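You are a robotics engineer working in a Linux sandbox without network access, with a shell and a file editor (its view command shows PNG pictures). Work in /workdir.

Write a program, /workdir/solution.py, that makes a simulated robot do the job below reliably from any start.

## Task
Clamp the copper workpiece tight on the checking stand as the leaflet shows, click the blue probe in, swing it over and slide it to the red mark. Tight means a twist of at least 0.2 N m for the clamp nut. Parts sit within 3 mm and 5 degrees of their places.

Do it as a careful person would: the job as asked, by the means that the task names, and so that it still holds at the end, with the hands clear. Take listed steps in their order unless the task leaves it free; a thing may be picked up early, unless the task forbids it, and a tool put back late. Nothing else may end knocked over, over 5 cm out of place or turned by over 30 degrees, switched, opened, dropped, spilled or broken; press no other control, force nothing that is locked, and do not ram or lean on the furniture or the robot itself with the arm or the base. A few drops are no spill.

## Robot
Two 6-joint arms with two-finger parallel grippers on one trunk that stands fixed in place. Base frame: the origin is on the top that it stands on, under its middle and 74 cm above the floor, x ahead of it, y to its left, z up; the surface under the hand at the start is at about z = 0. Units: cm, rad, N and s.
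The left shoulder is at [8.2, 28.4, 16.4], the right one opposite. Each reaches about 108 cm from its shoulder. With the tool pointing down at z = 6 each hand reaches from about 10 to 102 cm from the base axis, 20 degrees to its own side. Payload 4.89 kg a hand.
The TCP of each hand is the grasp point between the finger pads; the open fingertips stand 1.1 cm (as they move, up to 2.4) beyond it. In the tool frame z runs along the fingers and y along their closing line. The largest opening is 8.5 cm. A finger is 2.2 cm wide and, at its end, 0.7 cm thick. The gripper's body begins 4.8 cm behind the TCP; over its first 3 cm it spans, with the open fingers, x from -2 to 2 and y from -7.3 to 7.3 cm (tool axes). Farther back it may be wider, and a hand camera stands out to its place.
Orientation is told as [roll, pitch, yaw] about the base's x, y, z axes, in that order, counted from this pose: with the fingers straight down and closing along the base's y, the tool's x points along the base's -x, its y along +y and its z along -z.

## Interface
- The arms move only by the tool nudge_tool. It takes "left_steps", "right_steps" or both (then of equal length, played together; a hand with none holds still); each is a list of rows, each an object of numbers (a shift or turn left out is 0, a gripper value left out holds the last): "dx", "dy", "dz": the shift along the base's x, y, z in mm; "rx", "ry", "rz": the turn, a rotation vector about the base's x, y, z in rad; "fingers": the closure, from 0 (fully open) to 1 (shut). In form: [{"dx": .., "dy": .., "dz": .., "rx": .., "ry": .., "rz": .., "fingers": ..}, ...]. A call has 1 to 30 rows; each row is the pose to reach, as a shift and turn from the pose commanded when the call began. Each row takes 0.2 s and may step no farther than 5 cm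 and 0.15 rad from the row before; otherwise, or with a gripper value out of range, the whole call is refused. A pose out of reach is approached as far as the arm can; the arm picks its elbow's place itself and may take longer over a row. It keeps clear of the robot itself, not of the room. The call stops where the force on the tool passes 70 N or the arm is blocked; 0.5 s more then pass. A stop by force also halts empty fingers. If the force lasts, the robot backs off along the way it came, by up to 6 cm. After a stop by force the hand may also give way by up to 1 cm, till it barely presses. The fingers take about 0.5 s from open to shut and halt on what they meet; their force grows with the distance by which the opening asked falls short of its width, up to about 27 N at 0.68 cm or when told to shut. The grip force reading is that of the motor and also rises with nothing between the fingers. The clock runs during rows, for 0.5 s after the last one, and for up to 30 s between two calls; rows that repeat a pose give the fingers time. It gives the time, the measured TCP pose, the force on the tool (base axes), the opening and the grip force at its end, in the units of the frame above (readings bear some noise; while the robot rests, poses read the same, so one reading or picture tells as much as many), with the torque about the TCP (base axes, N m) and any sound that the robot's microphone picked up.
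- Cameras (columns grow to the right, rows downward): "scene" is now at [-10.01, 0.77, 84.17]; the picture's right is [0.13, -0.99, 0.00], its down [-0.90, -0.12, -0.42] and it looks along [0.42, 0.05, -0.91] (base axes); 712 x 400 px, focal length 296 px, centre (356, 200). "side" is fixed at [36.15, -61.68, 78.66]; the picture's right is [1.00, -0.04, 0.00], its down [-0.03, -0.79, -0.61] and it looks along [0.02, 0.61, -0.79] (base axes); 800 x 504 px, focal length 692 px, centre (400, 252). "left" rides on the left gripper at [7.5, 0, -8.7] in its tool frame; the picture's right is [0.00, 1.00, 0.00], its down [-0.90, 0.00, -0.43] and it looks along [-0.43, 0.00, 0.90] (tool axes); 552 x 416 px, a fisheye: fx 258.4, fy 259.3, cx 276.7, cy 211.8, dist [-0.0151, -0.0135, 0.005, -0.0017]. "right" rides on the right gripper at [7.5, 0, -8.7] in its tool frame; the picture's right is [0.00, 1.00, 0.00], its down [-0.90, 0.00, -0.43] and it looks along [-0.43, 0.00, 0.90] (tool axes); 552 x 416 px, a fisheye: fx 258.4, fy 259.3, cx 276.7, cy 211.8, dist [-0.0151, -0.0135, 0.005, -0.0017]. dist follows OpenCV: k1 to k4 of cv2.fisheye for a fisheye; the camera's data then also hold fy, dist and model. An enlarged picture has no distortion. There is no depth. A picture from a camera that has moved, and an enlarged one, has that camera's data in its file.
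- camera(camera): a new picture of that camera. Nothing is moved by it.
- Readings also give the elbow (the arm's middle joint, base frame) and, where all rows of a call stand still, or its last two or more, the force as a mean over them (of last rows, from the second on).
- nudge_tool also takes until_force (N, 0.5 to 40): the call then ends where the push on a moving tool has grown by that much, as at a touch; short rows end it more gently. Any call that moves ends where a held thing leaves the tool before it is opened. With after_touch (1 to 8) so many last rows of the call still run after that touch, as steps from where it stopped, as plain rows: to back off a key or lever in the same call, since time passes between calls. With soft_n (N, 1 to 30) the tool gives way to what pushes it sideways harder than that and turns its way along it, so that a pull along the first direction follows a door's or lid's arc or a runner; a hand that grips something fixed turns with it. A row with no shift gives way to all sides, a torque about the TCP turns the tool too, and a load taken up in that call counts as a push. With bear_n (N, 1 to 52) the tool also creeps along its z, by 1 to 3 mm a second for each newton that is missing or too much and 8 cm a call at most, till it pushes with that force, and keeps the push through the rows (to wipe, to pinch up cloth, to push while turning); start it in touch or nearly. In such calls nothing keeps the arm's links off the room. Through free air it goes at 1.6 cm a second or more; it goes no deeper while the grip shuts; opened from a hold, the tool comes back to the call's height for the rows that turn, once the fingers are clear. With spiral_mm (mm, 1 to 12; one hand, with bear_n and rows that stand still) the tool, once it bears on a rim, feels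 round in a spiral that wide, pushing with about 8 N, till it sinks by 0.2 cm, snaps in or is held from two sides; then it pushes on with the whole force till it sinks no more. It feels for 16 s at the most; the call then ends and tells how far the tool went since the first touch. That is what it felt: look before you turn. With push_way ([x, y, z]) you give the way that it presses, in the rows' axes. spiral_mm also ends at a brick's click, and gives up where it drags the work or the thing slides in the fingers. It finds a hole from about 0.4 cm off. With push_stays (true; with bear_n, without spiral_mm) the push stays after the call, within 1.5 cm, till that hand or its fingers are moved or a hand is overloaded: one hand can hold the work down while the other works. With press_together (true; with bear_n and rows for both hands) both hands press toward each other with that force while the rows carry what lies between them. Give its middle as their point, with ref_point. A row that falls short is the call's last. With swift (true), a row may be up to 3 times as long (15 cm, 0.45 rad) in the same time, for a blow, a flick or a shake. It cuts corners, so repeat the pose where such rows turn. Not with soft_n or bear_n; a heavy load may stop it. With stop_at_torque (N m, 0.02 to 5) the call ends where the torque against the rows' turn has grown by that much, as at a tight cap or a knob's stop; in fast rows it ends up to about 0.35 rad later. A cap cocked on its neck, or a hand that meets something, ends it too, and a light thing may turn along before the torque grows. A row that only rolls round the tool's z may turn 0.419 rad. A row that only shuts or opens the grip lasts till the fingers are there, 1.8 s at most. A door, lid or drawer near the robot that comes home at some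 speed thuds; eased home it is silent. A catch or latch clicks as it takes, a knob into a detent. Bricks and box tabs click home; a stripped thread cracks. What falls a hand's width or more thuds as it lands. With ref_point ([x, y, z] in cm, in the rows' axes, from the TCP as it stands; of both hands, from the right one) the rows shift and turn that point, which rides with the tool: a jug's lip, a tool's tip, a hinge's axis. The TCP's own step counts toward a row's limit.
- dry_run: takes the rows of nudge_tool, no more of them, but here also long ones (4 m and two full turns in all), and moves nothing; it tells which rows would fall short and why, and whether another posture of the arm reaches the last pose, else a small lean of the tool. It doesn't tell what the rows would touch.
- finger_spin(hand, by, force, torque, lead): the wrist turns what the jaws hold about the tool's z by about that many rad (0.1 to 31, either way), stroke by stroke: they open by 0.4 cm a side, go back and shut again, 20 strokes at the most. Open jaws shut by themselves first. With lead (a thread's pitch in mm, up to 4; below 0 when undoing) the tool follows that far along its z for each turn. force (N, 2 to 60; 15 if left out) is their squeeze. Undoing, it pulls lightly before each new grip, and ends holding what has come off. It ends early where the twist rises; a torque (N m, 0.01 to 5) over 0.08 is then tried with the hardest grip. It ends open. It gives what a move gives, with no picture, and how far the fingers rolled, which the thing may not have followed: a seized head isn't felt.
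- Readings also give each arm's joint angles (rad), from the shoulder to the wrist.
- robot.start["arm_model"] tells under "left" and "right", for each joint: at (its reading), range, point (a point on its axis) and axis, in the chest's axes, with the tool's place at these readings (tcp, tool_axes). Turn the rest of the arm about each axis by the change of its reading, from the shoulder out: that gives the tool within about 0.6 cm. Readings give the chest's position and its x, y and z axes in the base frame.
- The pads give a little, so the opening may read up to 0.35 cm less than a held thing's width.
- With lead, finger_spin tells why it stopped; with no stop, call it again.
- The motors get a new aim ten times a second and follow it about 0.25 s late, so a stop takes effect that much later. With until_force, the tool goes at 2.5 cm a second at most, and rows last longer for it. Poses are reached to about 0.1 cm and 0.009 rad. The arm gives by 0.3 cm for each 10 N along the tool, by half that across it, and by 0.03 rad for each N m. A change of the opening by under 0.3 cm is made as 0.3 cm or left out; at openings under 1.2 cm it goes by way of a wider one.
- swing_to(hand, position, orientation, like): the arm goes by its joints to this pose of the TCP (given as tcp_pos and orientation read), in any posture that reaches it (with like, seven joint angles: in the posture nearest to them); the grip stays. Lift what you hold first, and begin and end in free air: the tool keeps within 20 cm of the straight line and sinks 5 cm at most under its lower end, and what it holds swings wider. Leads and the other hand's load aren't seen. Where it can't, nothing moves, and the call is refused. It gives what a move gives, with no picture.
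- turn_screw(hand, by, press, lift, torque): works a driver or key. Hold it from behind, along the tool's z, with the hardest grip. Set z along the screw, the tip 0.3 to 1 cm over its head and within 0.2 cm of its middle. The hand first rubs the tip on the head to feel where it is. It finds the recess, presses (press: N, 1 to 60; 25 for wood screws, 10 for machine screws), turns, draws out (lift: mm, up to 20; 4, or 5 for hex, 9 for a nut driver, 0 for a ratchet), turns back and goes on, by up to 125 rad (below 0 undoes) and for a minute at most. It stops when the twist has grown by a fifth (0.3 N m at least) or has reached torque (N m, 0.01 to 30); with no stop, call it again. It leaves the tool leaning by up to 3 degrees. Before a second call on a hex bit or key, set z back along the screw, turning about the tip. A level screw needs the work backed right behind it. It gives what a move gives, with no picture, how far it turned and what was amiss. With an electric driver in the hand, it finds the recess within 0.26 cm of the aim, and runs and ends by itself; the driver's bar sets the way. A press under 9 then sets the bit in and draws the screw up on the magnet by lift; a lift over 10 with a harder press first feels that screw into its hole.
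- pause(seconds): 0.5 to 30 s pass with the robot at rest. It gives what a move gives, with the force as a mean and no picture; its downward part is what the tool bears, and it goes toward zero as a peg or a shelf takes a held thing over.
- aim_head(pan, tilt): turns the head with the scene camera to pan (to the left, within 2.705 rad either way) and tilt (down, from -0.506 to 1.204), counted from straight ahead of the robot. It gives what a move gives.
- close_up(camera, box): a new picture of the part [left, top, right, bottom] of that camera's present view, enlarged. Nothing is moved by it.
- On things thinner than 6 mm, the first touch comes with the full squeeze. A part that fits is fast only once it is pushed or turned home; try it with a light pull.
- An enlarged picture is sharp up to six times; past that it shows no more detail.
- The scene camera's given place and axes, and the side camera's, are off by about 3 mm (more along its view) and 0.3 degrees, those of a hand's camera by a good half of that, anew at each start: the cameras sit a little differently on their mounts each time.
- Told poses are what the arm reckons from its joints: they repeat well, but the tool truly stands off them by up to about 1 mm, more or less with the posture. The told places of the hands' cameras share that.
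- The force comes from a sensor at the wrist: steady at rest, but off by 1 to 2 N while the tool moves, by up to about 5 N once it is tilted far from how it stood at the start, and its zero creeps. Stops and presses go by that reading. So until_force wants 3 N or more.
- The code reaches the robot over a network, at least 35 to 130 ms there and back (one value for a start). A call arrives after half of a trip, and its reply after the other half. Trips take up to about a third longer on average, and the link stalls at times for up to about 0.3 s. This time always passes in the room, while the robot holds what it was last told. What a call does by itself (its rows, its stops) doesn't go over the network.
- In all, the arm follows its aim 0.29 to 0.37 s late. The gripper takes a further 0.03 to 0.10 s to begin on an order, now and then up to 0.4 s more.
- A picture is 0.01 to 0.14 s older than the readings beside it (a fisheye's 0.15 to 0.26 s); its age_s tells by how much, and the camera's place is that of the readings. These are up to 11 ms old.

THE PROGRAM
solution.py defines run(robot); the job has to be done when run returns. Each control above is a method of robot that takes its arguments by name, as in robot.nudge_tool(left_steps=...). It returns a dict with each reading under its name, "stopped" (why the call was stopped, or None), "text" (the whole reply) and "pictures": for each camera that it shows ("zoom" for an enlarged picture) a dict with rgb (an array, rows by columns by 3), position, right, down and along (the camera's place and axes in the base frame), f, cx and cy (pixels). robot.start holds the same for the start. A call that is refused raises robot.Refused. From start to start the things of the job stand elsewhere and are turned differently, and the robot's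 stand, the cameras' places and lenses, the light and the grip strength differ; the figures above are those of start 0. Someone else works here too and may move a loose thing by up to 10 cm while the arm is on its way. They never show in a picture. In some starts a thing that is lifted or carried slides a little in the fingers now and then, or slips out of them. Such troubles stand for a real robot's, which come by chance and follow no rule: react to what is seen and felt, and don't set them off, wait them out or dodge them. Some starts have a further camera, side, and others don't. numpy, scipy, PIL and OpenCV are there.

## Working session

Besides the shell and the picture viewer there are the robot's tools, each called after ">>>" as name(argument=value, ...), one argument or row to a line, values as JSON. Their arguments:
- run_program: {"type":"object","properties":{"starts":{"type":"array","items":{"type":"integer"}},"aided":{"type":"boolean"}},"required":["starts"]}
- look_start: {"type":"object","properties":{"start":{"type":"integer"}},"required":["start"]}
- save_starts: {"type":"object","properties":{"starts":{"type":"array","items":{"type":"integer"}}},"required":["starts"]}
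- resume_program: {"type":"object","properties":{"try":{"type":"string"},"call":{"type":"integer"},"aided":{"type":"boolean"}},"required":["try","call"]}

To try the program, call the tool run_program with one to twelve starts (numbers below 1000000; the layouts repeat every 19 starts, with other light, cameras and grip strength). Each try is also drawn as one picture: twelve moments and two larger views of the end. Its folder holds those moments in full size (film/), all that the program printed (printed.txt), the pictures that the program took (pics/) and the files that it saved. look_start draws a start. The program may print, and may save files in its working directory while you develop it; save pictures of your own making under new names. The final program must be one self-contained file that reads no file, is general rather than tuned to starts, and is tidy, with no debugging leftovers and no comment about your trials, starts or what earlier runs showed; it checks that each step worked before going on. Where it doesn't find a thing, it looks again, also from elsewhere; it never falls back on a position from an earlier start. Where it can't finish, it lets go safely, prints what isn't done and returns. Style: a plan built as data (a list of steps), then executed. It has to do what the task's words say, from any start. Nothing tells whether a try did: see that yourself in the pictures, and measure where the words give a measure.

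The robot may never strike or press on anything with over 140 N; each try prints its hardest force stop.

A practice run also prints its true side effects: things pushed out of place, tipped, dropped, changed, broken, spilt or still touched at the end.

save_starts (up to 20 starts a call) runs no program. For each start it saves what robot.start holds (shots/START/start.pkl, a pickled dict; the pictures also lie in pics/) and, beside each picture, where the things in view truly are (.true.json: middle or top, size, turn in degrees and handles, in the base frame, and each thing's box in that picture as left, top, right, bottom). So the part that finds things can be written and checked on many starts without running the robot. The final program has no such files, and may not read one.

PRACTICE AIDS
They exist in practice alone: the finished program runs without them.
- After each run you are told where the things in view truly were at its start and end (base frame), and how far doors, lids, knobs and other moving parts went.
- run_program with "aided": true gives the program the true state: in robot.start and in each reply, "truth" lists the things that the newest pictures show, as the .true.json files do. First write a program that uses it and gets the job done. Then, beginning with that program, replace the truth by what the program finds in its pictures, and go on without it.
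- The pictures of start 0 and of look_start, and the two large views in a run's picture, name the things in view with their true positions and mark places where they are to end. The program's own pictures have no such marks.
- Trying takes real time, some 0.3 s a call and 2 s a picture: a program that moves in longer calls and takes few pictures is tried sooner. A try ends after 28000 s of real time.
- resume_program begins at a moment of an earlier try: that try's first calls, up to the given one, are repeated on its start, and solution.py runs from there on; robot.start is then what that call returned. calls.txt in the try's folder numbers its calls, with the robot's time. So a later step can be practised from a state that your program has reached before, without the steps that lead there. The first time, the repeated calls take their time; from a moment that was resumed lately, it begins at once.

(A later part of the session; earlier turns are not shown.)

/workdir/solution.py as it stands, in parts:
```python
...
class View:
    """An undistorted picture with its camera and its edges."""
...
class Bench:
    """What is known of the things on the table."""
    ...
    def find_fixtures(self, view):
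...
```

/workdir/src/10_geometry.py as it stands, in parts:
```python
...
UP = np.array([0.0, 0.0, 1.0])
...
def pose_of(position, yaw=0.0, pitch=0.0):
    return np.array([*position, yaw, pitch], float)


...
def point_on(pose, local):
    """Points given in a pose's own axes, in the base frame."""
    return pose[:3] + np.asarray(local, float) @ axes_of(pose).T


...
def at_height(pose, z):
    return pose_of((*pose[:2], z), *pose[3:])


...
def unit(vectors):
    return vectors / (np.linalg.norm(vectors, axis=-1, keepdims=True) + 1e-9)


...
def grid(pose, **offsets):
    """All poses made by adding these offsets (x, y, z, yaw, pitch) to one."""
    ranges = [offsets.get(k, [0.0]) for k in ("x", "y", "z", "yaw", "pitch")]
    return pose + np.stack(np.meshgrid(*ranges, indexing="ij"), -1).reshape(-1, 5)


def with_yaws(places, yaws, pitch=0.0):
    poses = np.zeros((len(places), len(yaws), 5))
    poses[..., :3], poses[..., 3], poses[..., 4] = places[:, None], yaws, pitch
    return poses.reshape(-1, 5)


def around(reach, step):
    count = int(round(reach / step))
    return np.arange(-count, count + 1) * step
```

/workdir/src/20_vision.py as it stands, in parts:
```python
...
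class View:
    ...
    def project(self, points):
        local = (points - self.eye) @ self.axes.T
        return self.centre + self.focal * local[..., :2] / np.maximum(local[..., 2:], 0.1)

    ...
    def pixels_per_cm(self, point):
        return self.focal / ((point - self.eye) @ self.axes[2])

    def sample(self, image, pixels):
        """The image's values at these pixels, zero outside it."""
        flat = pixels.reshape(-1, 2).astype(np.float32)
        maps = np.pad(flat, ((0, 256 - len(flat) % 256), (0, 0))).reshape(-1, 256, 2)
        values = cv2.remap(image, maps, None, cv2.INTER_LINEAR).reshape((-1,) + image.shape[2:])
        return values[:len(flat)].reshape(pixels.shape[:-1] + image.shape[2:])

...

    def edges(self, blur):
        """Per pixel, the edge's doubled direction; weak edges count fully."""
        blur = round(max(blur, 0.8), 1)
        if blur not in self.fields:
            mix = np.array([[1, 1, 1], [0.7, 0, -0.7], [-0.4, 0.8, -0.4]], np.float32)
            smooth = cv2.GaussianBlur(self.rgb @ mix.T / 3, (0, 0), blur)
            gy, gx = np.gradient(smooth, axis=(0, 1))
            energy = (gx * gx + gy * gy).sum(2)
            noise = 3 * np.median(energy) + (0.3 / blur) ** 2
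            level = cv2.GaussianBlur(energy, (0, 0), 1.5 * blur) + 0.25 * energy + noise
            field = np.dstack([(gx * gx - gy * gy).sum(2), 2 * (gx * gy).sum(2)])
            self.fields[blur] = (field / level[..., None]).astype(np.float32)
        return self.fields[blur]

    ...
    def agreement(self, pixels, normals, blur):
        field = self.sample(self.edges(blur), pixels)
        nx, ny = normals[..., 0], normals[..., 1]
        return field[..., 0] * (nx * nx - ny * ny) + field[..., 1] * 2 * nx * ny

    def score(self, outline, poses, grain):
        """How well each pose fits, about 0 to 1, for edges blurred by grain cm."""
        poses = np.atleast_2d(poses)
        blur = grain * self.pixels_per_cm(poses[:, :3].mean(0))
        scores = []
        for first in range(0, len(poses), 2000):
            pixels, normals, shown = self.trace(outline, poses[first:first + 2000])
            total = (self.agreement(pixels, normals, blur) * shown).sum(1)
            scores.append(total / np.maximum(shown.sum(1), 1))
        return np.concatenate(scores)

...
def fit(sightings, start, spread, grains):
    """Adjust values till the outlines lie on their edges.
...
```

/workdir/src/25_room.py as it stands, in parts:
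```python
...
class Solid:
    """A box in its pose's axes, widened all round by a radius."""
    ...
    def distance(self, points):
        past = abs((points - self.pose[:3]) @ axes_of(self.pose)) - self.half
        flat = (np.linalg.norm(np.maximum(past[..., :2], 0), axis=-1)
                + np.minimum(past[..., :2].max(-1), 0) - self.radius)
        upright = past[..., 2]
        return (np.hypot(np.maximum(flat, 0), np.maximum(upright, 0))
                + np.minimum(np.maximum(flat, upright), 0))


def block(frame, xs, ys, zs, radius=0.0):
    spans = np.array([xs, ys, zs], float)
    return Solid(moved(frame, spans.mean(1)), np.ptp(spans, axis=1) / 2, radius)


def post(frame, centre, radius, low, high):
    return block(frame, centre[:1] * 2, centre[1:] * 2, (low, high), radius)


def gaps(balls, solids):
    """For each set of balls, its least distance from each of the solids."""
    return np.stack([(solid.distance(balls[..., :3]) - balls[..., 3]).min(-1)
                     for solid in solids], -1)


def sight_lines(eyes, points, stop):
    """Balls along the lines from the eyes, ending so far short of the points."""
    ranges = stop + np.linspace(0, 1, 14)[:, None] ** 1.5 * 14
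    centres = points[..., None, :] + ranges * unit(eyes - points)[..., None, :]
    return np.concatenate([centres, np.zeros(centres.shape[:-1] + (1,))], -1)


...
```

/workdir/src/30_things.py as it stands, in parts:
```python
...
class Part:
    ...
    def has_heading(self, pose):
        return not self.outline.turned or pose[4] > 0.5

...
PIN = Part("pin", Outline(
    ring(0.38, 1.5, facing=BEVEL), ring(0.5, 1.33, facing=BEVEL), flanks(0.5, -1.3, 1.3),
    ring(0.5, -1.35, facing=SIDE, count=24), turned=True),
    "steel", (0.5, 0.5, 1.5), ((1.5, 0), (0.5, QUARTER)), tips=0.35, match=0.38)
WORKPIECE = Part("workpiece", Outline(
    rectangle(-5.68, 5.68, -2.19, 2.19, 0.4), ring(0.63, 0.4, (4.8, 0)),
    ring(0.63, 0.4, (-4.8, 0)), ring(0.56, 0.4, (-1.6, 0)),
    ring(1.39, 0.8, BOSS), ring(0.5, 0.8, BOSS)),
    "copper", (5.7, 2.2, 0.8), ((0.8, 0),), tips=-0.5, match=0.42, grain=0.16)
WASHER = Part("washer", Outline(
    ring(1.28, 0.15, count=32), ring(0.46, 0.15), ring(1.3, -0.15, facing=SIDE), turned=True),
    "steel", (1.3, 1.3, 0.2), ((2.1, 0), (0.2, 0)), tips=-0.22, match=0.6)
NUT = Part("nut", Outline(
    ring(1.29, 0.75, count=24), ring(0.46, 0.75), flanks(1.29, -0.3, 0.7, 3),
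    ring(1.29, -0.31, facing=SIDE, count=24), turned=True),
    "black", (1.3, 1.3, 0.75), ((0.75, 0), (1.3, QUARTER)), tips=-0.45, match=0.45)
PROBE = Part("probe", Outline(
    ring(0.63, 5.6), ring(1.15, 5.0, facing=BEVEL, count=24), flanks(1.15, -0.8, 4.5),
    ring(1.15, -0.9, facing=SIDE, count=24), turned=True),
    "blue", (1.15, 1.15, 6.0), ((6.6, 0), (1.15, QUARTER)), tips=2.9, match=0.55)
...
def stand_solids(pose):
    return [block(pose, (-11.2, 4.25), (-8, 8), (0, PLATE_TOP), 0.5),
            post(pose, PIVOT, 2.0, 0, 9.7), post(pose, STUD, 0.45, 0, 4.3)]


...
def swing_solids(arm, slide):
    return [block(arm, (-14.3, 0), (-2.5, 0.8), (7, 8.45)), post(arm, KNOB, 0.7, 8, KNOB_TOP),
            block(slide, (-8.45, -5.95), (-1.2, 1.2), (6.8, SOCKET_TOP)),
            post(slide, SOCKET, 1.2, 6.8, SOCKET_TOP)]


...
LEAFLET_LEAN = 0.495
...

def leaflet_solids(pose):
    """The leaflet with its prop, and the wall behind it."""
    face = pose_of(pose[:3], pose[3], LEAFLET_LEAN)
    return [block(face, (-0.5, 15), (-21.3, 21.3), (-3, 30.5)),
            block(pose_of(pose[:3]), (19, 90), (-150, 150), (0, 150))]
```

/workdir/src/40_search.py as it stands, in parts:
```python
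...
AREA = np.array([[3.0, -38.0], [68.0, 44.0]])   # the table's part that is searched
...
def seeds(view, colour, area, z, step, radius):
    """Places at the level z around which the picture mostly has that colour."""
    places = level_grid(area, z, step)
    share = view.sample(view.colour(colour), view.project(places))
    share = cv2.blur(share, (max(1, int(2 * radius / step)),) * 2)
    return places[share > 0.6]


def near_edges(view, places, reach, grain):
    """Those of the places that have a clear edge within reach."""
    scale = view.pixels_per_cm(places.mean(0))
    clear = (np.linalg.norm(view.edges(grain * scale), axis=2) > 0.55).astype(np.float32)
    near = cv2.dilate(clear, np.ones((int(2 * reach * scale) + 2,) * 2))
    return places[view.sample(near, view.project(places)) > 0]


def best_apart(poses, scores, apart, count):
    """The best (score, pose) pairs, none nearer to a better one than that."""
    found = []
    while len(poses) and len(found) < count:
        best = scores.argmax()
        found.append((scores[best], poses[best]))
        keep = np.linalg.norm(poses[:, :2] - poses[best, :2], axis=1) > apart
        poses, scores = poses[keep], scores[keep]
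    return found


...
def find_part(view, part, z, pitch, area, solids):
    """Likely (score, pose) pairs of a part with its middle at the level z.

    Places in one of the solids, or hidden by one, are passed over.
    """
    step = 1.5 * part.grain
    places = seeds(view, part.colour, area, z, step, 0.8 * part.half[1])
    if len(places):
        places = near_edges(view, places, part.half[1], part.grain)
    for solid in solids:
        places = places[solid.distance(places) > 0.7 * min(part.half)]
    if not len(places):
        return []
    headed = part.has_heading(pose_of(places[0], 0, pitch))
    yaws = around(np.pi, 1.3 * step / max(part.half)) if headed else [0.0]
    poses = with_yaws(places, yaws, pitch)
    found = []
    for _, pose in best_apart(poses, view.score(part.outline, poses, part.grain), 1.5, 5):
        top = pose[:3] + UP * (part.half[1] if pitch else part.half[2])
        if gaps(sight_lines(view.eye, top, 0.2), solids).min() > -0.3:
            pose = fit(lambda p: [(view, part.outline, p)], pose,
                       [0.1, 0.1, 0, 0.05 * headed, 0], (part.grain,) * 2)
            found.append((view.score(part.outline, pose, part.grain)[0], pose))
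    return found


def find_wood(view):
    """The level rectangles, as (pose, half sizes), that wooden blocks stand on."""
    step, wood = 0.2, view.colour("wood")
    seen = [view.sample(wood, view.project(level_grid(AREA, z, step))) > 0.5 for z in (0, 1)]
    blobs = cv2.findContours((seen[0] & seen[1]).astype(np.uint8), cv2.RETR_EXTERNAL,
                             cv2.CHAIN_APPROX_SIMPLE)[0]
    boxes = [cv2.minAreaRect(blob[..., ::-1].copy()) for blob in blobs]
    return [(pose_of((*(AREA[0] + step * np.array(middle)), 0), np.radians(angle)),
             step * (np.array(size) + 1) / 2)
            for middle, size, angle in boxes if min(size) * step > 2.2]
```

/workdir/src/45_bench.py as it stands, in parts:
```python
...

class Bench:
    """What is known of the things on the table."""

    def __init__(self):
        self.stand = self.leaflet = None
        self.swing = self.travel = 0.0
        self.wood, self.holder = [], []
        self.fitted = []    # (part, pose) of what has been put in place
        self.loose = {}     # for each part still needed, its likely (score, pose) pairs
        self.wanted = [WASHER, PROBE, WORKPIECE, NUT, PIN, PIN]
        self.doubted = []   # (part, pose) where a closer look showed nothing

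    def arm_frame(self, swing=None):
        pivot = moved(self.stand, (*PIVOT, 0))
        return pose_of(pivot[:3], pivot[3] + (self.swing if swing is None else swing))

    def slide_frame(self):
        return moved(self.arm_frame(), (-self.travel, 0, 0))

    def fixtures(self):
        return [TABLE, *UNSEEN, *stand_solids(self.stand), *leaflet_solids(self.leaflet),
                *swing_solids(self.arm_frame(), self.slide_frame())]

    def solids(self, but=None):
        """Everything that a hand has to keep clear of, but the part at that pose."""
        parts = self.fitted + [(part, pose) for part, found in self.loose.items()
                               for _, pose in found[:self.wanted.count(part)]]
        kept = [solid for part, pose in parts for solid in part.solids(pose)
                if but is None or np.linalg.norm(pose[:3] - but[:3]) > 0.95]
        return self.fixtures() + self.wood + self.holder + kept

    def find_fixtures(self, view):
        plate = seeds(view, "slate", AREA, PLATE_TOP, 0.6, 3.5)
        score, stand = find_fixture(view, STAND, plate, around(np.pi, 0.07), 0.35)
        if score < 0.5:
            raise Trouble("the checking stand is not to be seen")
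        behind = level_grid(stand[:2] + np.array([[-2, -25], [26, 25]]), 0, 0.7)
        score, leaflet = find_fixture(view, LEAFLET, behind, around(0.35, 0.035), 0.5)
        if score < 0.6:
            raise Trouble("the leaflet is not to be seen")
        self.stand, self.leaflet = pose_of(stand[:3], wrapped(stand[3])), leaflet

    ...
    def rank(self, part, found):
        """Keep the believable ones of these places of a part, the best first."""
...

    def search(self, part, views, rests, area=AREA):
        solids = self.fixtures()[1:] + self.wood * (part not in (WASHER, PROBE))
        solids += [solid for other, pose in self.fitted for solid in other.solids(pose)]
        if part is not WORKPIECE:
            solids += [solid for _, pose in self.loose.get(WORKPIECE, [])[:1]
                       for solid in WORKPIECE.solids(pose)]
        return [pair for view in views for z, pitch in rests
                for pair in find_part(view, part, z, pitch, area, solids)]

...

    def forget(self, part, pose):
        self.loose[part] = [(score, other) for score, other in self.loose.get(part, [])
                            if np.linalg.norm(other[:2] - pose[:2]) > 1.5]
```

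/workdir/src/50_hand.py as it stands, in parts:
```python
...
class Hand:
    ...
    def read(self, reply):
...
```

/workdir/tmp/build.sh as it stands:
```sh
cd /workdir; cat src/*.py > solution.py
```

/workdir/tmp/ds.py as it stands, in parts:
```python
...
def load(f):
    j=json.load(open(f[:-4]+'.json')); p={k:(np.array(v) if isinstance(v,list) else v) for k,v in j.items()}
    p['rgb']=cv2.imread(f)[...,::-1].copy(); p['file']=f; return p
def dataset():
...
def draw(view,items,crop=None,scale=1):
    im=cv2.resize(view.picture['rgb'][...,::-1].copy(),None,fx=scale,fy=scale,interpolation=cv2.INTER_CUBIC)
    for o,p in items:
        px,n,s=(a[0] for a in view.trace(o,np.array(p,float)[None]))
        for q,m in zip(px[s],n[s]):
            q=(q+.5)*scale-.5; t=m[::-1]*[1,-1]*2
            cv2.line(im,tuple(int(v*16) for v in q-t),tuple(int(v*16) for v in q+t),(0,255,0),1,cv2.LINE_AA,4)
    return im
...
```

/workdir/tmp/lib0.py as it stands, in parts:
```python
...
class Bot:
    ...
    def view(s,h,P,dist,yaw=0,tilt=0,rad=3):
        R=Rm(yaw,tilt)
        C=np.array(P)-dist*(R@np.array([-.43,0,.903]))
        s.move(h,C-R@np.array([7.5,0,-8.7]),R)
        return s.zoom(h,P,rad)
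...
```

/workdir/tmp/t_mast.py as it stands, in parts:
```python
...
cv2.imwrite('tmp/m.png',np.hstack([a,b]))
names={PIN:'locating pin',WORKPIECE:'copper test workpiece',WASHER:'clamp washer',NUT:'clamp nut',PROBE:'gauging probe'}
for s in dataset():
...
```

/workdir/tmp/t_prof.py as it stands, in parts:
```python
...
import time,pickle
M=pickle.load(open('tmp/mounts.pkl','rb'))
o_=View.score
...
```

View /workdir/tmp/m.png

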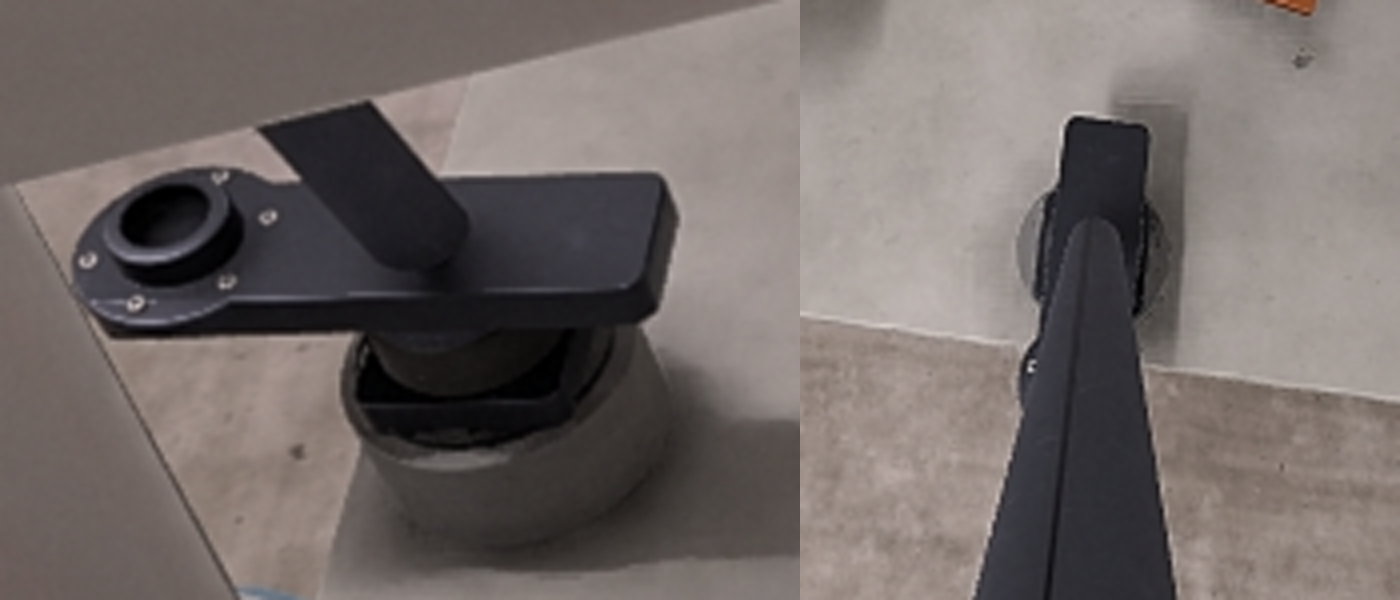

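```bash
cd /workdir; python3 - <<'EOF'
p='src/40_search.py'
s=open(p).read()
a=s.index('def near_edges'); b=s.index('def best_apart')
s=s[:a]+'''def among_edges(view, places, reach, grain):
    """Those of the places around which the picture has many edges."""
    scale = view.pixels_per_cm(places.mean(0))
    density = cv2.blur(np.linalg.norm(view.edges(grain * scale), axis=2), (int(2 * reach * scale) | 1,) * 2)
    return places[view.sample(density, view.project(places)) > 0.31]


'''+s[b:]
a=s.index('    step = 1.5 * part.grain'); b=s.index('def find_wood')
s=s[:a]+'''    outline, grain, step = part.outline, part.grain, 3 * part.grain
    places = seeds(view, part.colour, area, z, step, 0.8 * part.half[1])
    if len(places) and part.colour in ("steel", "black"):
        places = among_edges(view, places, 1.3 * part.half[1], grain)
    for solid in solids:
        places = places[solid.distance(places) > 0.6 * min(part.half)]
    lines = sight_lines(view.eye, places + UP * part.half[1 if pitch else 2], 0.2)
    places = places[gaps(lines[:, ::2], solids).min(1) > -0.4]
    if not len(places):
        return []
    turn = 1.3 * step / max(part.half) * part.has_heading(pose_of(places[0], 0, pitch))
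    poses = with_yaws(places, around(np.pi, turn) if turn else [0.0], pitch)
    found = []
    for _, pose in best_apart(poses, view.score(outline, poses, 1.8 * grain), 0.8, 20):
        near = grid(pose, x=around(step, grain), y=around(step, grain), yaw=[*{-turn / 2, 0, turn / 2}])
        found += best_apart(near, view.score(outline, near, grain), 0, 1)
    fitted = [fit(lambda p: [(view, outline, p)], pose, [0.1, 0.1, 0, turn / 3, 0], (grain, grain))
              for _, pose in sorted(found, key=lambda pair: -pair[0])[:5]]
    return [(view.score(outline, pose, grain)[0], pose) for pose in fitted]


'''+s[b:]
open(p,'w').write(s)

p='src/45_bench.py'
s=open(p).read()
a=s.index('TABLE ='); b=s.index('class Bench')
s=s[:a]+'''ORIGIN = pose_of((0, 0, 0))
TABLE = block(ORIGIN, (-30, 150), (-150, 150), (-5, 0))
MAST = [post(ORIGIN, (0, 0), 5.6, 0, 7), block(ORIGIN, (-13, 7.5), (-2.9, 2.9), (7, 9.6)),
        block(ORIGIN, (-13, 1.5), (-2.5, 2.5), (7, 30))]
UNSEEN = [block(ORIGIN, (20, 150), ys, (0, 10)) for ys in ((-150, -41), (50, 150))]


'''+s[b:]
s=s.replace("[WASHER, PROBE, WORKPIECE, NUT, PIN, PIN]","[WORKPIECE, PROBE, NUT, WASHER, PIN, PIN]")
s=s.replace("return [TABLE, *UNSEEN, *stand_solids","return [TABLE, *MAST, *UNSEEN, *stand_solids")
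a=s.index('    def fixtures'); b=s.index('    def find_fixtures')
s=s[:a]+'''    def fixtures(self):
        return [TABLE, *MAST, *UNSEEN, *stand_solids(self.stand), *leaflet_solids(self.leaflet),
                *swing_solids(self.arm_frame(), self.slide_frame())]

    def parts(self, but_kind=None):
        """The (part, pose) of everything fitted, and of the likeliest loose parts."""
        return self.fitted + [(part, pose) for part, found in self.loose.items() if part is not but_kind
                              for _, pose in found[:self.wanted.count(part)]]

    def solids(self, but=None):
        """Everything that a hand has to keep clear of, but the part at that pose."""
        kept = [solid for part, pose in self.parts() for solid in part.solids(pose)
                if but is None or np.linalg.norm(pose[:3] - but[:3]) > 0.95]
        return self.fixtures() + self.wood + self.holder + kept

'''+s[b:]
a=s.index('    def search'); b=s.index('    def forget')
s=s[:a]+'''    def search(self, part, views, rest, area=AREA):
        """Likely (score, pose) pairs of a part that rests in this way."""
        solids = self.fixtures()[1:] + self.wood * (rest[0] < 2)
        solids += [solid for other, pose in self.parts(part) for solid in other.solids(pose)]
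        return [pair for view in views for pair in find_part(view, part, *rest, area, solids)]

    def find_loose(self, overview, tiles):
        """Look for everything that is not in place yet."""
        self.loose = {}
        wood = find_wood(overview)
        self.wood = [Solid(pose, (*half, 1.6)) for pose, half in wood]
        for part in dict.fromkeys(self.wanted):
            found = []
            for rest in part.rests:
                found += self.search(part, [overview] if part is WORKPIECE else tiles, rest)
                self.rank(part, found)
                clear = sum(score > 1.25 * part.match for score, _ in self.loose[part])
                if clear >= self.wanted.count(part):
                    break
        for part, pose in self.parts():
            for solid in self.wood:
                if solid.distance(at_height(pose, 0)[:3]) < 0 and part is WASHER:
                    solid.half = (*solid.half[:2], 1.1)
            if part is PROBE and not pose[4]:
                self.holder = [post(at_height(pose, 0), (0, 0), 3.2, 0, 4.6)]

'''+s[b:]
open(p,'w').write(s)
EOF
sh tmp/build.sh; timeout 500 python3 -u tmp/t_bench.py
```

```text
19 11s sw 0.67 80 -0.0 wood 3 | wor 0.64*0.1 | pro 0.94*0.1 | nut 1.07*0.0 | was 1.07*0.1 | pin 0.73*0.1 0.63*0.1 0.40 0.40 0.39
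[(array([44.5 , 10.5 ,  0.  ,  1.57,  0.  ]), (np.float64(2.8000000000000003), np.float64(2.8000000000000003), 1.1)), (array([27.8 , 13.2 ,  0.  ,  1.57,  0.  ]), (np.float64(4.9), np.float64(1.9000000000000001), 1.6)), (array([ 27.8 , -23.4 ,   0.  ,   1.57,   0.  ]), (np.float64(2.9000000000000004), np.float64(2.5), 1.6))]
25 28s sw 0.75 80 -0.0 wood 3 | wor 0.73*0.2 | pro 0.95*0.2 | nut 1.02*0.2 | was 1.00*0.2 0.85 | pin 0.76L 0.74L 0.73L 0.70L 0.66L
20 14s sw 0.75 80 -0.0 wood 3 | wor 0.72*0.0 | pro 0.96*0.2 | nut 1.08*0.2 0.56 | was 0.96*0.2 | pin 0.69*0.1 0.67*0.1 0.41 0.39 0.39
21 12s sw 0.64 80 -0.0 wood 3 | wor 0.82*0.0 | pro 0.97*0.2 | nut 1.10*0.2 0.58 | was 1.10*0.2 | pin 0.73*0.1 0.63*0.1 0.46 0.42 0.39
23 13s sw 0.75 80 -0.0 wood 3 | wor 0.78*0.1 | pro 0.96*0.2 | nut 1.04*0.2 | was 1.10*0.2 0.79 | pin 0.80*0.2 0.72*0.2 0.41 0.41 0.39
26 13s sw 0.74 80 -0.0 wood 3 | wor 0.77*0.1 | pro 0.98*0.1 | nut 0.60*0.1 | was 1.08*0.1 | pin 0.63*0.2 0.57*0.2 0.45 0.42
27 26s sw 0.69 80 -0.0 wood 3 | wor 0.74*0.1 | pro 0.87*0.1 | nut 0.96*0.1 0.55 | was 1.03*0.1 | pin 0.73L 0.71L 0.69L 0.64L 0.60L
28 12s sw 0.71 80 -0.0 wood 3 | wor 0.78*0.2 | pro 0.96*0.1 | nut 0.89*0.1 0.57 | was 1.01*0.1 0.74 | pin 0.65*0.1 0.49 0.41 0.41 0.38
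29 13s sw 0.66 80 -0.0 wood 3 | wor 0.65*0.0 | pro 0.92*0.1 | nut 0.94*0.1 | was 1.07*0.1 | pin 0.67*0.1 0.57*0.1 0.39 0.39 0.38
30 14s sw 0.77 80 -0.0 wood 3 | wor 0.83*0.2 | pro 0.99*0.2 | nut 0.92*0.2 0.58 | was 1.09*0.2 | pin 0.73*0.2 0.66*0.2 0.42 0.41 0.40
32 27s sw 0.77 80 -0.0 wood 3 | wor 0.73*0.1 | pro 0.96*0.1 | nut 1.12*0.1 | was 1.20*0.1 0.94 | pin 0.75L 0.72*0.2 0.72L 0.72L 0.70L
34 12s sw 0.70 80 -0.0 wood 3 | wor 0.74*0.1 | pro 0.93*0.2 | nut 0.83*0.2 | was 0.93*0.1 0.77 | pin 0.67*0.1 0.67*0.1 0.46 0.46 0.44
35 12s sw 0.75 80 -0.0 wood 3 | wor 0.81*0.3 | pro 0.98*0.4 | nut 1.10*0.3 | was 1.02*0.2 | pin 0.65*0.4 0.61*0.2 0.43 0.42 0.41
37 12s sw 0.78 80 -0.0 wood 3 | wor 0.69*0.0 | pro 0.93*0.2 | nut 1.07*0.1 | was 0.96*0.1 | pin 0.62*0.1 0.62*0.2 0.44 0.41
```

```bash
cd /workdir; cat > tmp/t_false.py <<'EOF'
import sys; sys.path[:0]=['/workdir','/workdir/tmp']
from solution import *; from ds import *
import time,pickle
M=pickle.load(open('tmp/mounts.pkl','rb')); rows=[]
for s in dataset():
    if s['n'] not in (25,27,32): continue
    b=Bench(); o=View(s['over']); b.find_fixtures(o); b.swing=1.4
    V=[View(p) for p in s['tiles']]; b.find_loose(o,V)
    up=b.search(PIN,V,PIN.rests[0]); up=best_apart(np.array([p for _,p in up]),np.array([a for a,_ in up]),1.5,4)
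    ly=b.search(PIN,V,PIN.rests[1]); ly=best_apart(np.array([p for _,p in ly]),np.array([a for a,_ in ly]),1.5,11)
    C=[(PIN,*c) for c in up+ly]+[(WASHER,*c) for c in (b.loose[WASHER]*2)[1:2]]
    ims=[]
    for part,sc,p in C:
        w=max(V,key=lambda w:w.score(part.outline,p,.08)[0]); q=w.project(p[:3])
        im=draw(w,[(part.outline,p)],scale=2); im=cv2.getRectSubPix(im,(190,190),tuple(2*q)); cv2.putText(im,'%.2f %d,%d'%(sc,p[0],p[1]),(2,14),0,.55,(0,255,255),2); ims.append(im)
    rows+=[np.hstack(ims[:8]),np.hstack(ims[8:16])]
cv2.imwrite('tmp/m.png',np.vstack(rows))
EOF
timeout 500 python3 -u tmp/t_false.py
```

```text
(no output)
```

View /workdir/tmp/m.png

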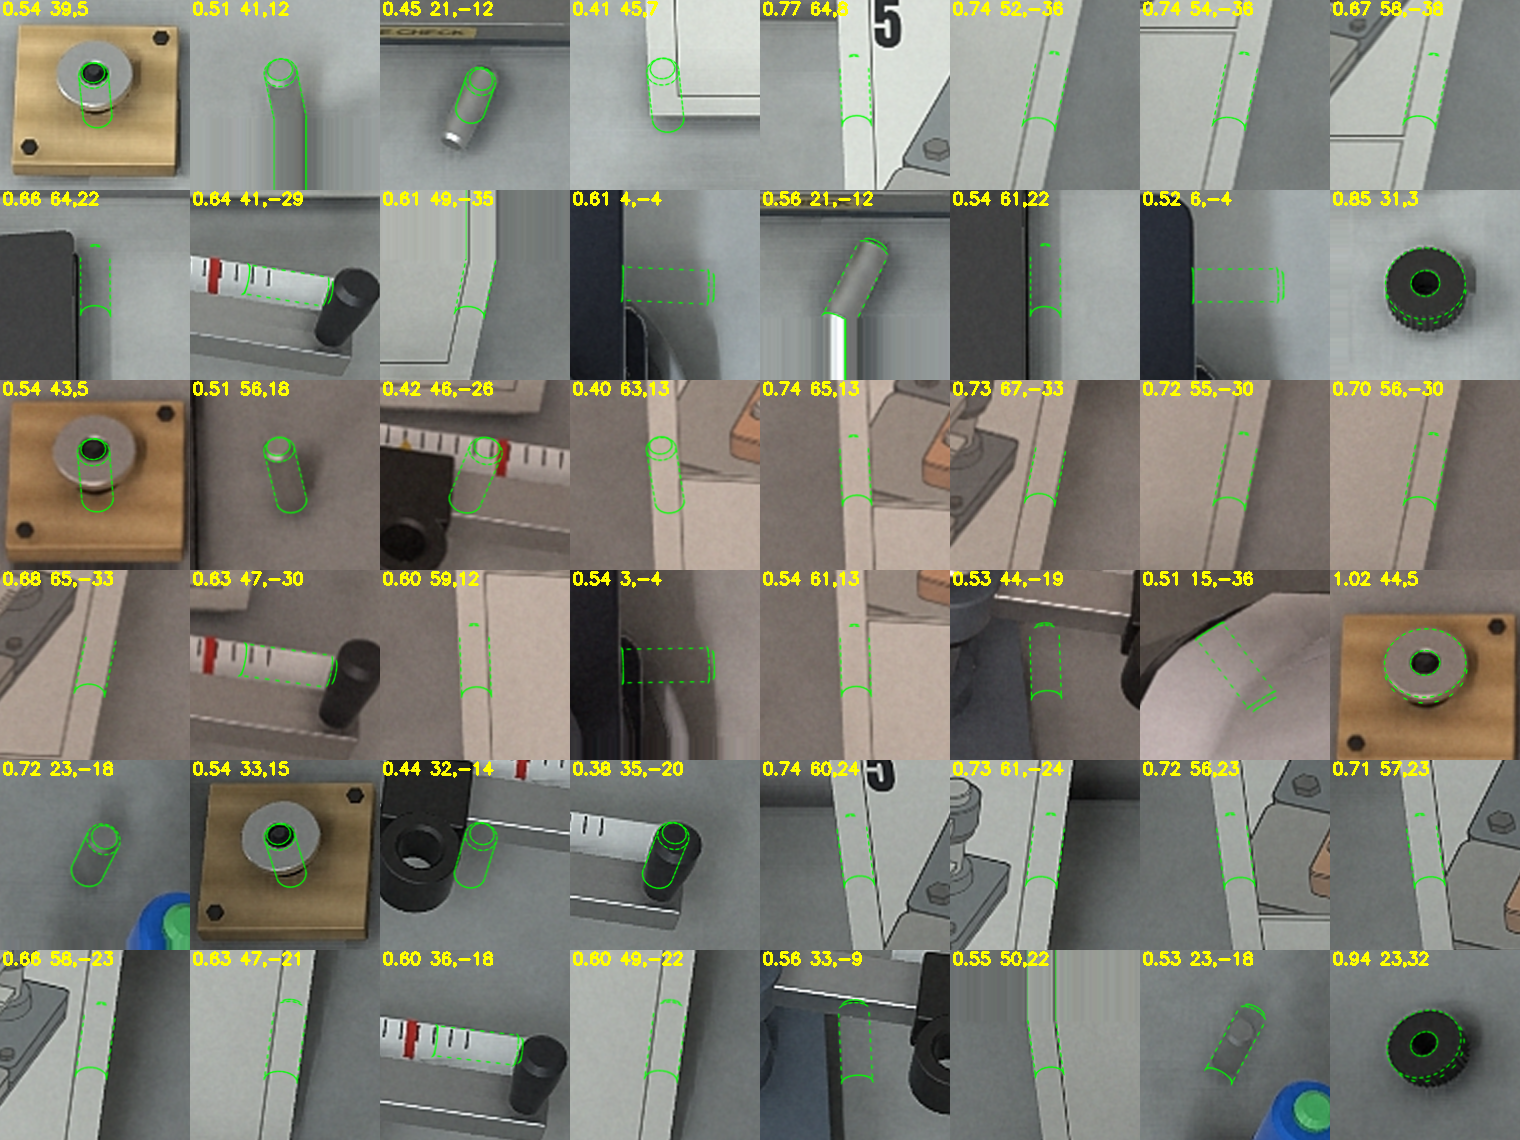

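```bash
cd /workdir; python3 - <<'EOF'
p='src/25_room.py'
s=open(p).read()
s=s.replace('''                + np.minimum(np.maximum(flat, upright), 0))

''','''                + np.minimum(np.maximum(flat, upright), 0))

    def corners(self):
        angle = (np.arange(24) + 0.5) * np.pi / 6
        out = np.stack([np.cos(angle), np.sin(angle), np.arange(24) - 11.5], 1)
        return point_on(self.pose, np.sign(out) * self.half + self.radius * out * [1, 1, 0])

''')
s=s.replace('''def sight_lines(eyes, points, stop):
    """Balls along the lines from the eyes, ending so far short of the points."""
    ranges = stop + np.linspace(0, 1, 14)[:, None] ** 1.5 * 14
    centres = points[..., None, :] + ranges * unit(eyes - points)[..., None, :]
    return np.concatenate([centres, np.zeros(centres.shape[:-1] + (1,))], -1)
''','''def sight_lines(eyes, point):
    """For each of the eyes, points (as balls) along its way to a point."""
    centres = point + np.arange(1.5, 16, 0.7)[:, None] * unit(eyes - point)[:, None]
    return np.pad(centres, ((0, 0), (0, 0), (0, 1)))
''')
open(p,'w').write(s)

p='src/20_vision.py'
s=open(p).read()
s=s.replace('''    def edges(self, blur):''','''    def uncovered(self, solids):
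        """A mask of the picture without the silhouettes of these solids."""
        mask = np.ones(self.rgb.shape[:2], np.float32)
        for solid in solids:
            corners = solid.corners()
            if ((corners - self.eye) @ self.axes[2]).max() > 3:
                pixels = np.clip(self.project(corners), -20000, 20000).astype(np.int32)
                cv2.fillConvexPoly(mask, cv2.convexHull(pixels), 0)
        return mask

    def edges(self, blur):''')
open(p,'w').write(s)

p='src/40_search.py'
s=open(p).read()
a=s.index('    for solid in solids:\n        places'); b=s.index('    if not len(places):\n        return []')
s=s[:a]+'''    ends = places[:, None] + np.outer((-0.7, 0.7), UP) * part.half[1 if pitch else 2]
    places = places[view.sample(view.uncovered(solids), view.project(ends)).any(1)]
'''+s[b:]
s=s.replace("Places in one of the solids, or hidden by one, are passed over.","Places at which the picture shows one of the solids are passed over.")
s=s.replace("return [(view.score(outline, pose, grain)[0], pose) for pose in fitted]","return [(view.score(outline, pose, grain)[0] - 0.06 * pitch, pose) for pose in fitted]")
open(p,'w').write(s)

p='src/30_things.py'
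s=open(p).read()
a=s.index('def leaflet_solids')
s=s[:a]+'''def leaflet_solid(pose):
    return block(pose_of(pose[:3], pose[3], LEAFLET_LEAN), (-0.2, 12), (-21, 21), (-1, 30.5), 0.4)


'''
open(p,'w').write(s)

p='src/45_bench.py'
s=open(p).read()
s=s.replace('''TABLE = block(ORIGIN, (-30, 150), (-150, 150), (-5, 0))
''','')
s=s.replace('''UNSEEN = [block(ORIGIN, (20, 150), ys, (0, 10)) for ys in ((-150, -41), (50, 150))]
''','')
s=s.replace('''        return [TABLE, *MAST, *UNSEEN, *stand_solids(self.stand), *leaflet_solids(self.leaflet),
                *swing_solids(self.arm_frame(), self.slide_frame())]
''','''        return [*MAST, *stand_solids(self.stand), leaflet_solid(self.leaflet),
                *swing_solids(self.arm_frame(), self.slide_frame())]

    def bounds(self):
        """The table, its ends that are not searched, and the wall behind the leaflet."""
        return [block(ORIGIN, (-30, 150), (-150, 150), (-5, 0)),
                *(block(ORIGIN, (20, 150), ys, (0, 10)) for ys in ((-150, -41), (50, 150))),
                block(ORIGIN, (self.leaflet[0] + 19, 150), (-150, 150), (0, 150))]
''')
s=s.replace("return self.fixtures() + self.wood + self.holder + kept","return self.bounds() + self.fixtures() + self.wood + self.holder + kept")
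s=s.replace("self.fixtures()[1:] + self.wood","self.fixtures() + self.wood")
open(p,'w').write(s)
EOF
sh tmp/build.sh; timeout 500 python3 -u tmp/t_bench.py
```

```text
19 16s sw 0.67 80 -0.0 wood 3 | wor 0.64*0.1 | pro 0.94*0.1 | nut 1.07*0.0 | was 1.07*0.1 | pin 0.73*0.1 0.63*0.1
[(array([44.5 , 10.5 ,  0.  ,  1.57,  0.  ]), (np.float64(2.8000000000000003), np.float64(2.8000000000000003), 1.1)), (array([27.8 , 13.2 ,  0.  ,  1.57,  0.  ]), (np.float64(4.9), np.float64(1.9000000000000001), 1.6)), (array([ 27.8 , -23.4 ,   0.  ,   1.57,   0.  ]), (np.float64(2.9000000000000004), np.float64(2.5), 1.6))]
25 34s sw 0.75 80 -0.0 wood 3 | wor 0.73*0.2 | pro 0.95*0.2 | nut 1.02*0.2 | was 1.00*0.2 | pin 0.57L 0.52L 0.51*0.3 0.46*0.3 0.44L
20 15s sw 0.75 80 -0.0 wood 3 | wor 0.72*0.0 | pro 0.96*0.2 | nut 1.08*0.2 | was 0.96*0.2 | pin 0.69*0.1 0.67*0.1
21 15s sw 0.64 80 -0.0 wood 3 | wor 0.82*0.0 | pro 0.97*0.2 | nut 1.10*0.2 | was 1.10*0.2 | pin 0.73*0.1 0.63*0.1 0.39
23 35s sw 0.75 80 -0.0 wood 3 | wor 0.78*0.1 | pro 0.96*0.2 | nut 1.04*0.2 | was 1.10*0.2 | pin 0.80*0.2 0.56L 0.53L 0.45L 0.44L
26 16s sw 0.74 80 -0.0 wood 3 | wor 0.77*0.1 | pro 0.98*0.1 | nut 0.60*0.1 | was 1.08*0.1 | pin 0.63*0.2 0.57*0.2 0.45
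27 31s sw 0.69 80 -0.0 wood 3 | wor 0.74*0.1 | pro 0.87*0.1 | nut 0.96*0.1 | was 1.03*0.1 | pin 0.51*0.3 0.48L 0.48L 0.44L 0.42*0.1
28 17s sw 0.71 80 -0.0 wood 3 | wor 0.78*0.2 | pro 0.96*0.1 | nut 0.89*0.1 | was 1.01*0.1 | pin 0.65*0.1 0.49 0.41 0.38
29 16s sw 0.66 80 -0.0 wood 3 | wor 0.65*0.0 | pro 0.92*0.1 | nut 0.94*0.1 | was 1.07*0.1 | pin 0.67*0.1 0.57*0.1 0.39
30 16s sw 0.77 80 -0.0 wood 3 | wor 0.83*0.2 | pro 0.99*0.2 | nut 0.92*0.2 | was 1.09*0.2 | pin 0.73*0.2 0.66*0.2 0.40
32 33s sw 0.77 80 -0.0 wood 3 | wor 0.73*0.1 | pro 0.96*0.1 | nut 1.12*0.1 | was 1.20*0.1 | pin 0.72*0.2 0.51L 0.49L 0.49L 0.46L
34 17s sw 0.70 80 -0.0 wood 3 | wor 0.74*0.1 | pro 0.93*0.2 | nut 0.83*0.2 | was 0.93*0.1 | pin 0.67*0.1 0.67*0.1 0.46 0.40
35 16s sw 0.75 80 -0.0 wood 3 | wor 0.81*0.3 | pro 0.98*0.4 | nut 1.10*0.3 | was 1.02*0.2 | pin 0.65*0.4 0.61*0.2 0.41
37 16s sw 0.78 80 -0.0 wood 3 | wor 0.69*0.0 | pro 0.93*0.2 | nut 1.07*0.1 | was 0.96*0.1 | pin 0.62*0.1 0.62*0.2 0.44
```

```bash
cd /workdir; sed -i 's/np.outer((-0.7, 0.7), UP)/np.outer((-0.7, 1.0), UP)/' src/40_search.py; sh tmp/build.sh; cat > tmp/t_false.py <<'EOF'
import sys; sys.path[:0]=['/workdir','/workdir/tmp']
from solution import *; from ds import *
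import time,pickle
M=pickle.load(open('tmp/mounts.pkl','rb')); rows=[]
for s in dataset():
    if s['n'] not in (23,25,27,28,32,34): continue
    b=Bench(); o=View(s['over']); b.find_fixtures(o); b.swing=1.4
    V=[View(p) for p in s['tiles']]; b.find_loose(o,V)
    print(s['n'],[t['centre'] for t in s['truth'] if t['name']=='locating pin'])
    up=b.search(PIN,V,PIN.rests[0]); up=best_apart(np.array([p for _,p in up]),np.array([a for a,_ in up]),1.5,3)
    ly=b.search(PIN,V,PIN.rests[1]); ly=best_apart(np.array([p for _,p in ly]),np.array([a for a,_ in ly]),1.5,5)
    C=[(PIN,*c) for c in up+ly]
    ims=[]
    for part,sc,p in C:
        w=max(V,key=lambda w:w.score(part.outline,p,.08)[0]); q=w.project(p[:3])
        im=draw(w,[(part.outline,p)],scale=2); im=cv2.getRectSubPix(im,(190,190),tuple(2*q)); cv2.putText(im,'%.2f %d,%d'%(sc,p[0],p[1]),(2,14),0,.55,(0,255,255),2); ims.append(im)
    rows+=[np.hstack(ims[:8])]
cv2.imwrite('tmp/m.png',np.vstack(rows))
EOF
timeout 550 python3 -u tmp/t_false.py
```

```text
25 [[41.4, 12.3, 1.5], [22.0, -12.5, 0.5]]
23 [[26.1, -9.7, 1.5], [41.1, 7.8, 1.5]]
27 [[56.7, 18.7, 1.5], [37.2, -22.4, 1.5]]
28 [[29.5, -20.8, 1.5], [23.1, -6.2, 1.5]]
32 [[23.3, -18.2, 1.5], [37.7, -3.1, 1.5]]
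34 [[47.0, 18.1, 1.5], [24.4, 17.7, 1.5]]
```

View /workdir/tmp/m.png

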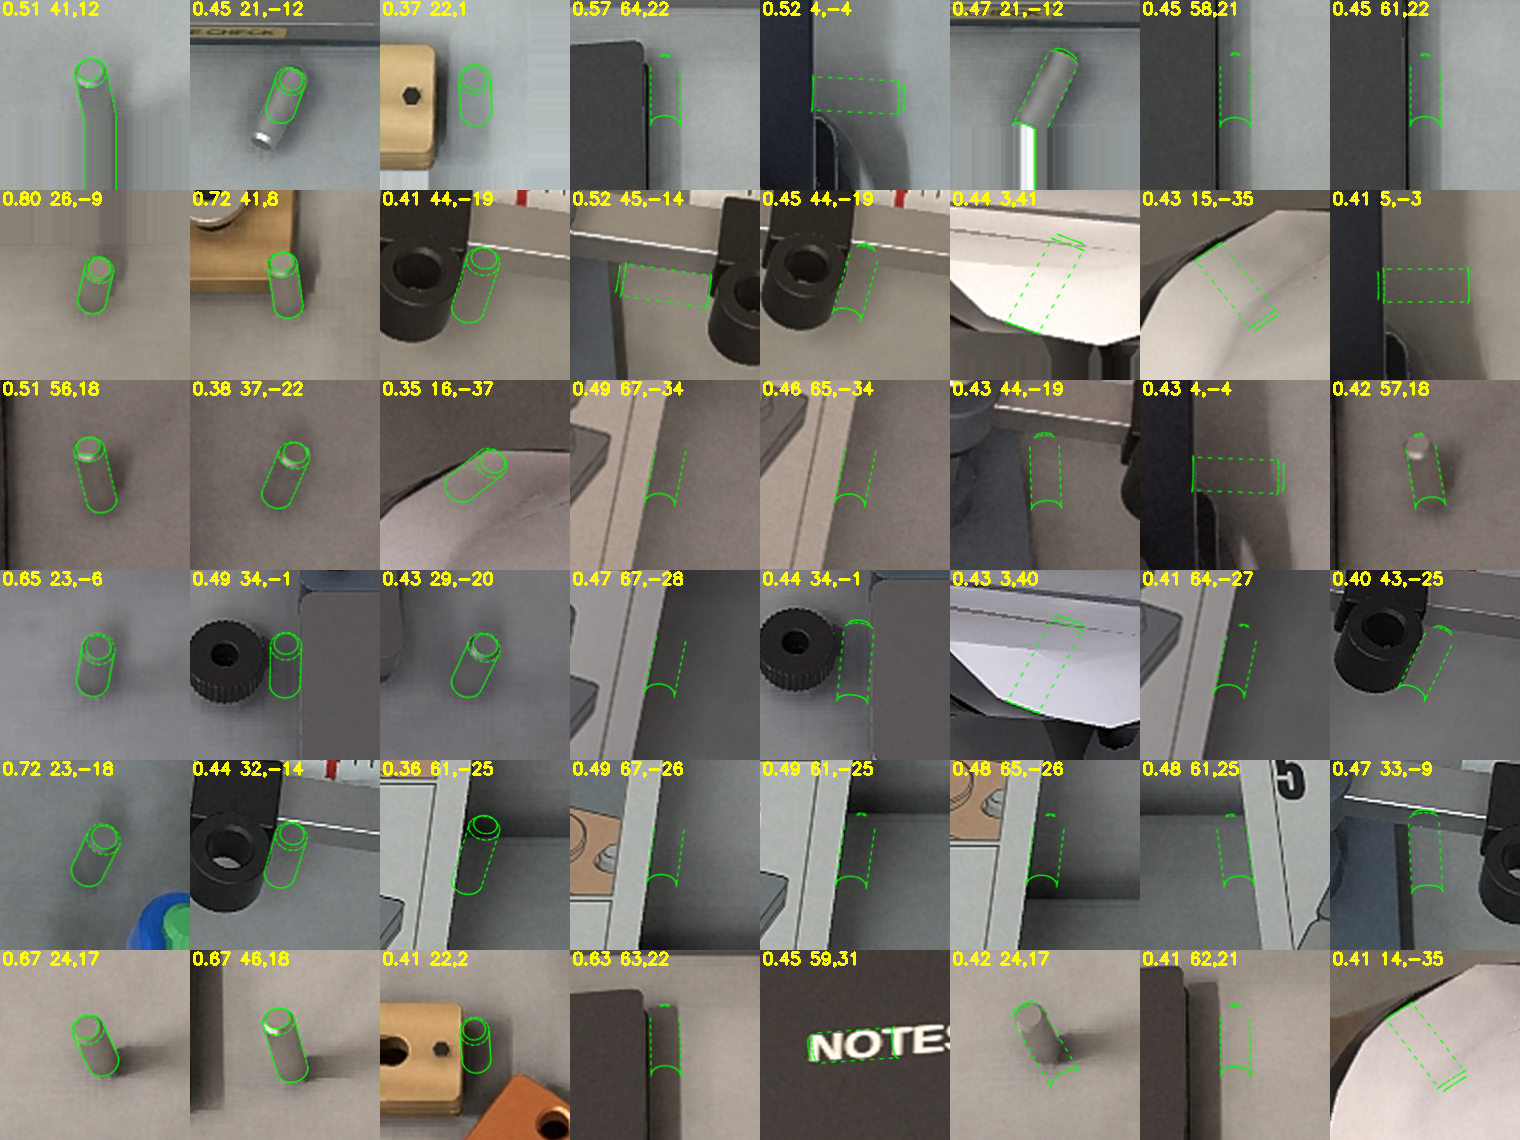

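```bash
cd /workdir; python3 - <<'EOF'
p='src/20_vision.py'
s=open(p).read()
s=s.replace('''    def score(self, outline, poses, grain):
        """How well each pose fits, about 0 to 1, for edges blurred by grain cm."""
''','''    def score(self, outline, poses, grain, trust=None):
        """How well each pose fits, about 0 to 1, for edges blurred by grain cm.

        trust is a picture of how much the edges count, if not alike everywhere.
        """
''')
s=s.replace('''            total = (self.agreement(pixels, normals, blur) * shown).sum(1)
''','''            weights = shown if trust is None else shown * self.sample(trust, pixels)
            total = (self.agreement(pixels, normals, blur) * weights).sum(1)
''')
open(p,'w').write(s)
p='src/40_search.py'
s=open(p).read()
s=s.replace('''    places = places[view.sample(view.uncovered(solids), view.project(ends)).any(1)]
''','''    uncovered = view.uncovered(solids)
    places = places[view.sample(uncovered, view.project(ends)).any(1)]
''')
s=s.replace('''    turn = 1.3 * step''','''    rim = int(0.7 * view.pixels_per_cm(places.mean(0))) | 1
    trust = 0.35 + 0.65 * cv2.erode(uncovered, np.ones((rim, rim)))
    turn = 1.3 * step''')
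s=s.replace("view.score(outline, poses, 1.8 * grain)","view.score(outline, poses, 1.8 * grain, trust)")
s=s.replace("view.score(outline, near, grain)","view.score(outline, near, grain, trust)")
s=s.replace("view.score(outline, pose, grain)[0] - 0.06 * pitch","view.score(outline, pose, grain, trust)[0] - 0.06 * pitch")
open(p,'w').write(s)
p='src/45_bench.py'
s=open(p).read()
s=s.replace('''                clear = sum(score > 1.25 * part.match for score, _ in self.loose[part])
                if clear >= self.wanted.count(part):
''','''                if len(self.loose[part]) >= self.wanted.count(part):
''')
open(p,'w').write(s)
EOF
sh tmp/build.sh; timeout 500 python3 -u tmp/t_bench.py
```

```text
19 13s sw 0.67 80 -0.0 wood 3 | wor 0.64*0.1 | pro 0.94*0.1 | nut 1.07*0.0 | was 0.93*0.1 | pin 0.73*0.1 0.63*0.1
[(array([44.5 , 10.5 ,  0.  ,  1.57,  0.  ]), (np.float64(2.8000000000000003), np.float64(2.8000000000000003), 1.1)), (array([27.8 , 13.2 ,  0.  ,  1.57,  0.  ]), (np.float64(4.9), np.float64(1.9000000000000001), 1.6)), (array([ 27.8 , -23.4 ,   0.  ,   1.57,   0.  ]), (np.float64(2.9000000000000004), np.float64(2.5), 1.6))]
25 12s sw 0.75 80 -0.0 wood 3 | wor 0.73*0.2 | pro 0.95*0.2 | nut 1.02*0.2 | was 1.00*0.2 | pin 0.51*0.3 0.46*0.3
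20 14s sw 0.75 80 -0.0 wood 3 | wor 0.72*0.0 | pro 0.96*0.2 | nut 1.08*0.2 | was 0.96*0.2 | pin 0.69*0.1 0.67*0.1
21 12s sw 0.64 80 -0.0 wood 3 | wor 0.82*0.0 | pro 0.97*0.2 | nut 1.10*0.2 | was 1.10*0.2 | pin 0.73*0.1 0.63*0.1
23 21s sw 0.75 80 -0.0 wood 3 | wor 0.77*0.1 | pro 0.96*0.2 | nut 1.04*0.2 | was 1.10*0.2 | pin 0.80*0.2 0.44L 0.40L 0.39L
26 10s sw 0.74 80 -0.0 wood 3 | wor 0.77*0.1 | pro 0.98*0.1 | nut 0.47*0.1 | was 1.02*0.1 | pin 0.63*0.2 0.57*0.2
27 10s sw 0.69 80 -0.0 wood 3 | wor 0.74*0.1 | pro 0.87*0.1 | nut 0.96*0.1 | was 1.03*0.1 | pin 0.51*0.3 0.42*0.1
28 11s sw 0.71 80 -0.0 wood 3 | wor 0.77*0.2 | pro 0.96*0.1 | nut 0.89*0.1 | was 1.01*0.1 | pin 0.65*0.1 0.45*0.0
29 10s sw 0.66 80 -0.0 wood 3 | wor 0.65*0.0 | pro 0.92*0.1 | nut 0.94*0.1 | was 1.07*0.1 | pin 0.67*0.1 0.57*0.1
30 27s sw 0.77 80 -0.0 wood 3 | wor 0.83*0.2 | pro 0.99*0.2 | nut 0.80*0.2 | was 1.09*0.2 | pin 0.66*0.2 0.50L 0.43L 0.42L
32 26s sw 0.77 80 -0.0 wood 3 | wor 0.73*0.1 | pro 0.96*0.1 | nut 1.12*0.1 | was 1.20*0.1 | pin 0.72*0.2 0.43L 0.39L
34 15s sw 0.70 80 -0.0 wood 3 | wor 0.74*0.1 | pro 0.93*0.2 | nut 0.83*0.2 | was 0.93*0.1 | pin 0.67*0.1 0.67*0.1
35 34s sw 0.75 80 -0.0 wood 3 | wor 0.81*0.3 | pro 0.98*0.4 | nut 1.10*0.3 | was 1.02*0.2 | pin 0.65*0.4 0.48L 0.41L
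37 15s sw 0.78 80 -0.0 wood 3 | wor 0.69*0.0 | pro 0.93*0.2 | nut 1.07*0.1 | was 0.96*0.1 | pin 0.62*0.1 0.62*0.2 0.44
```

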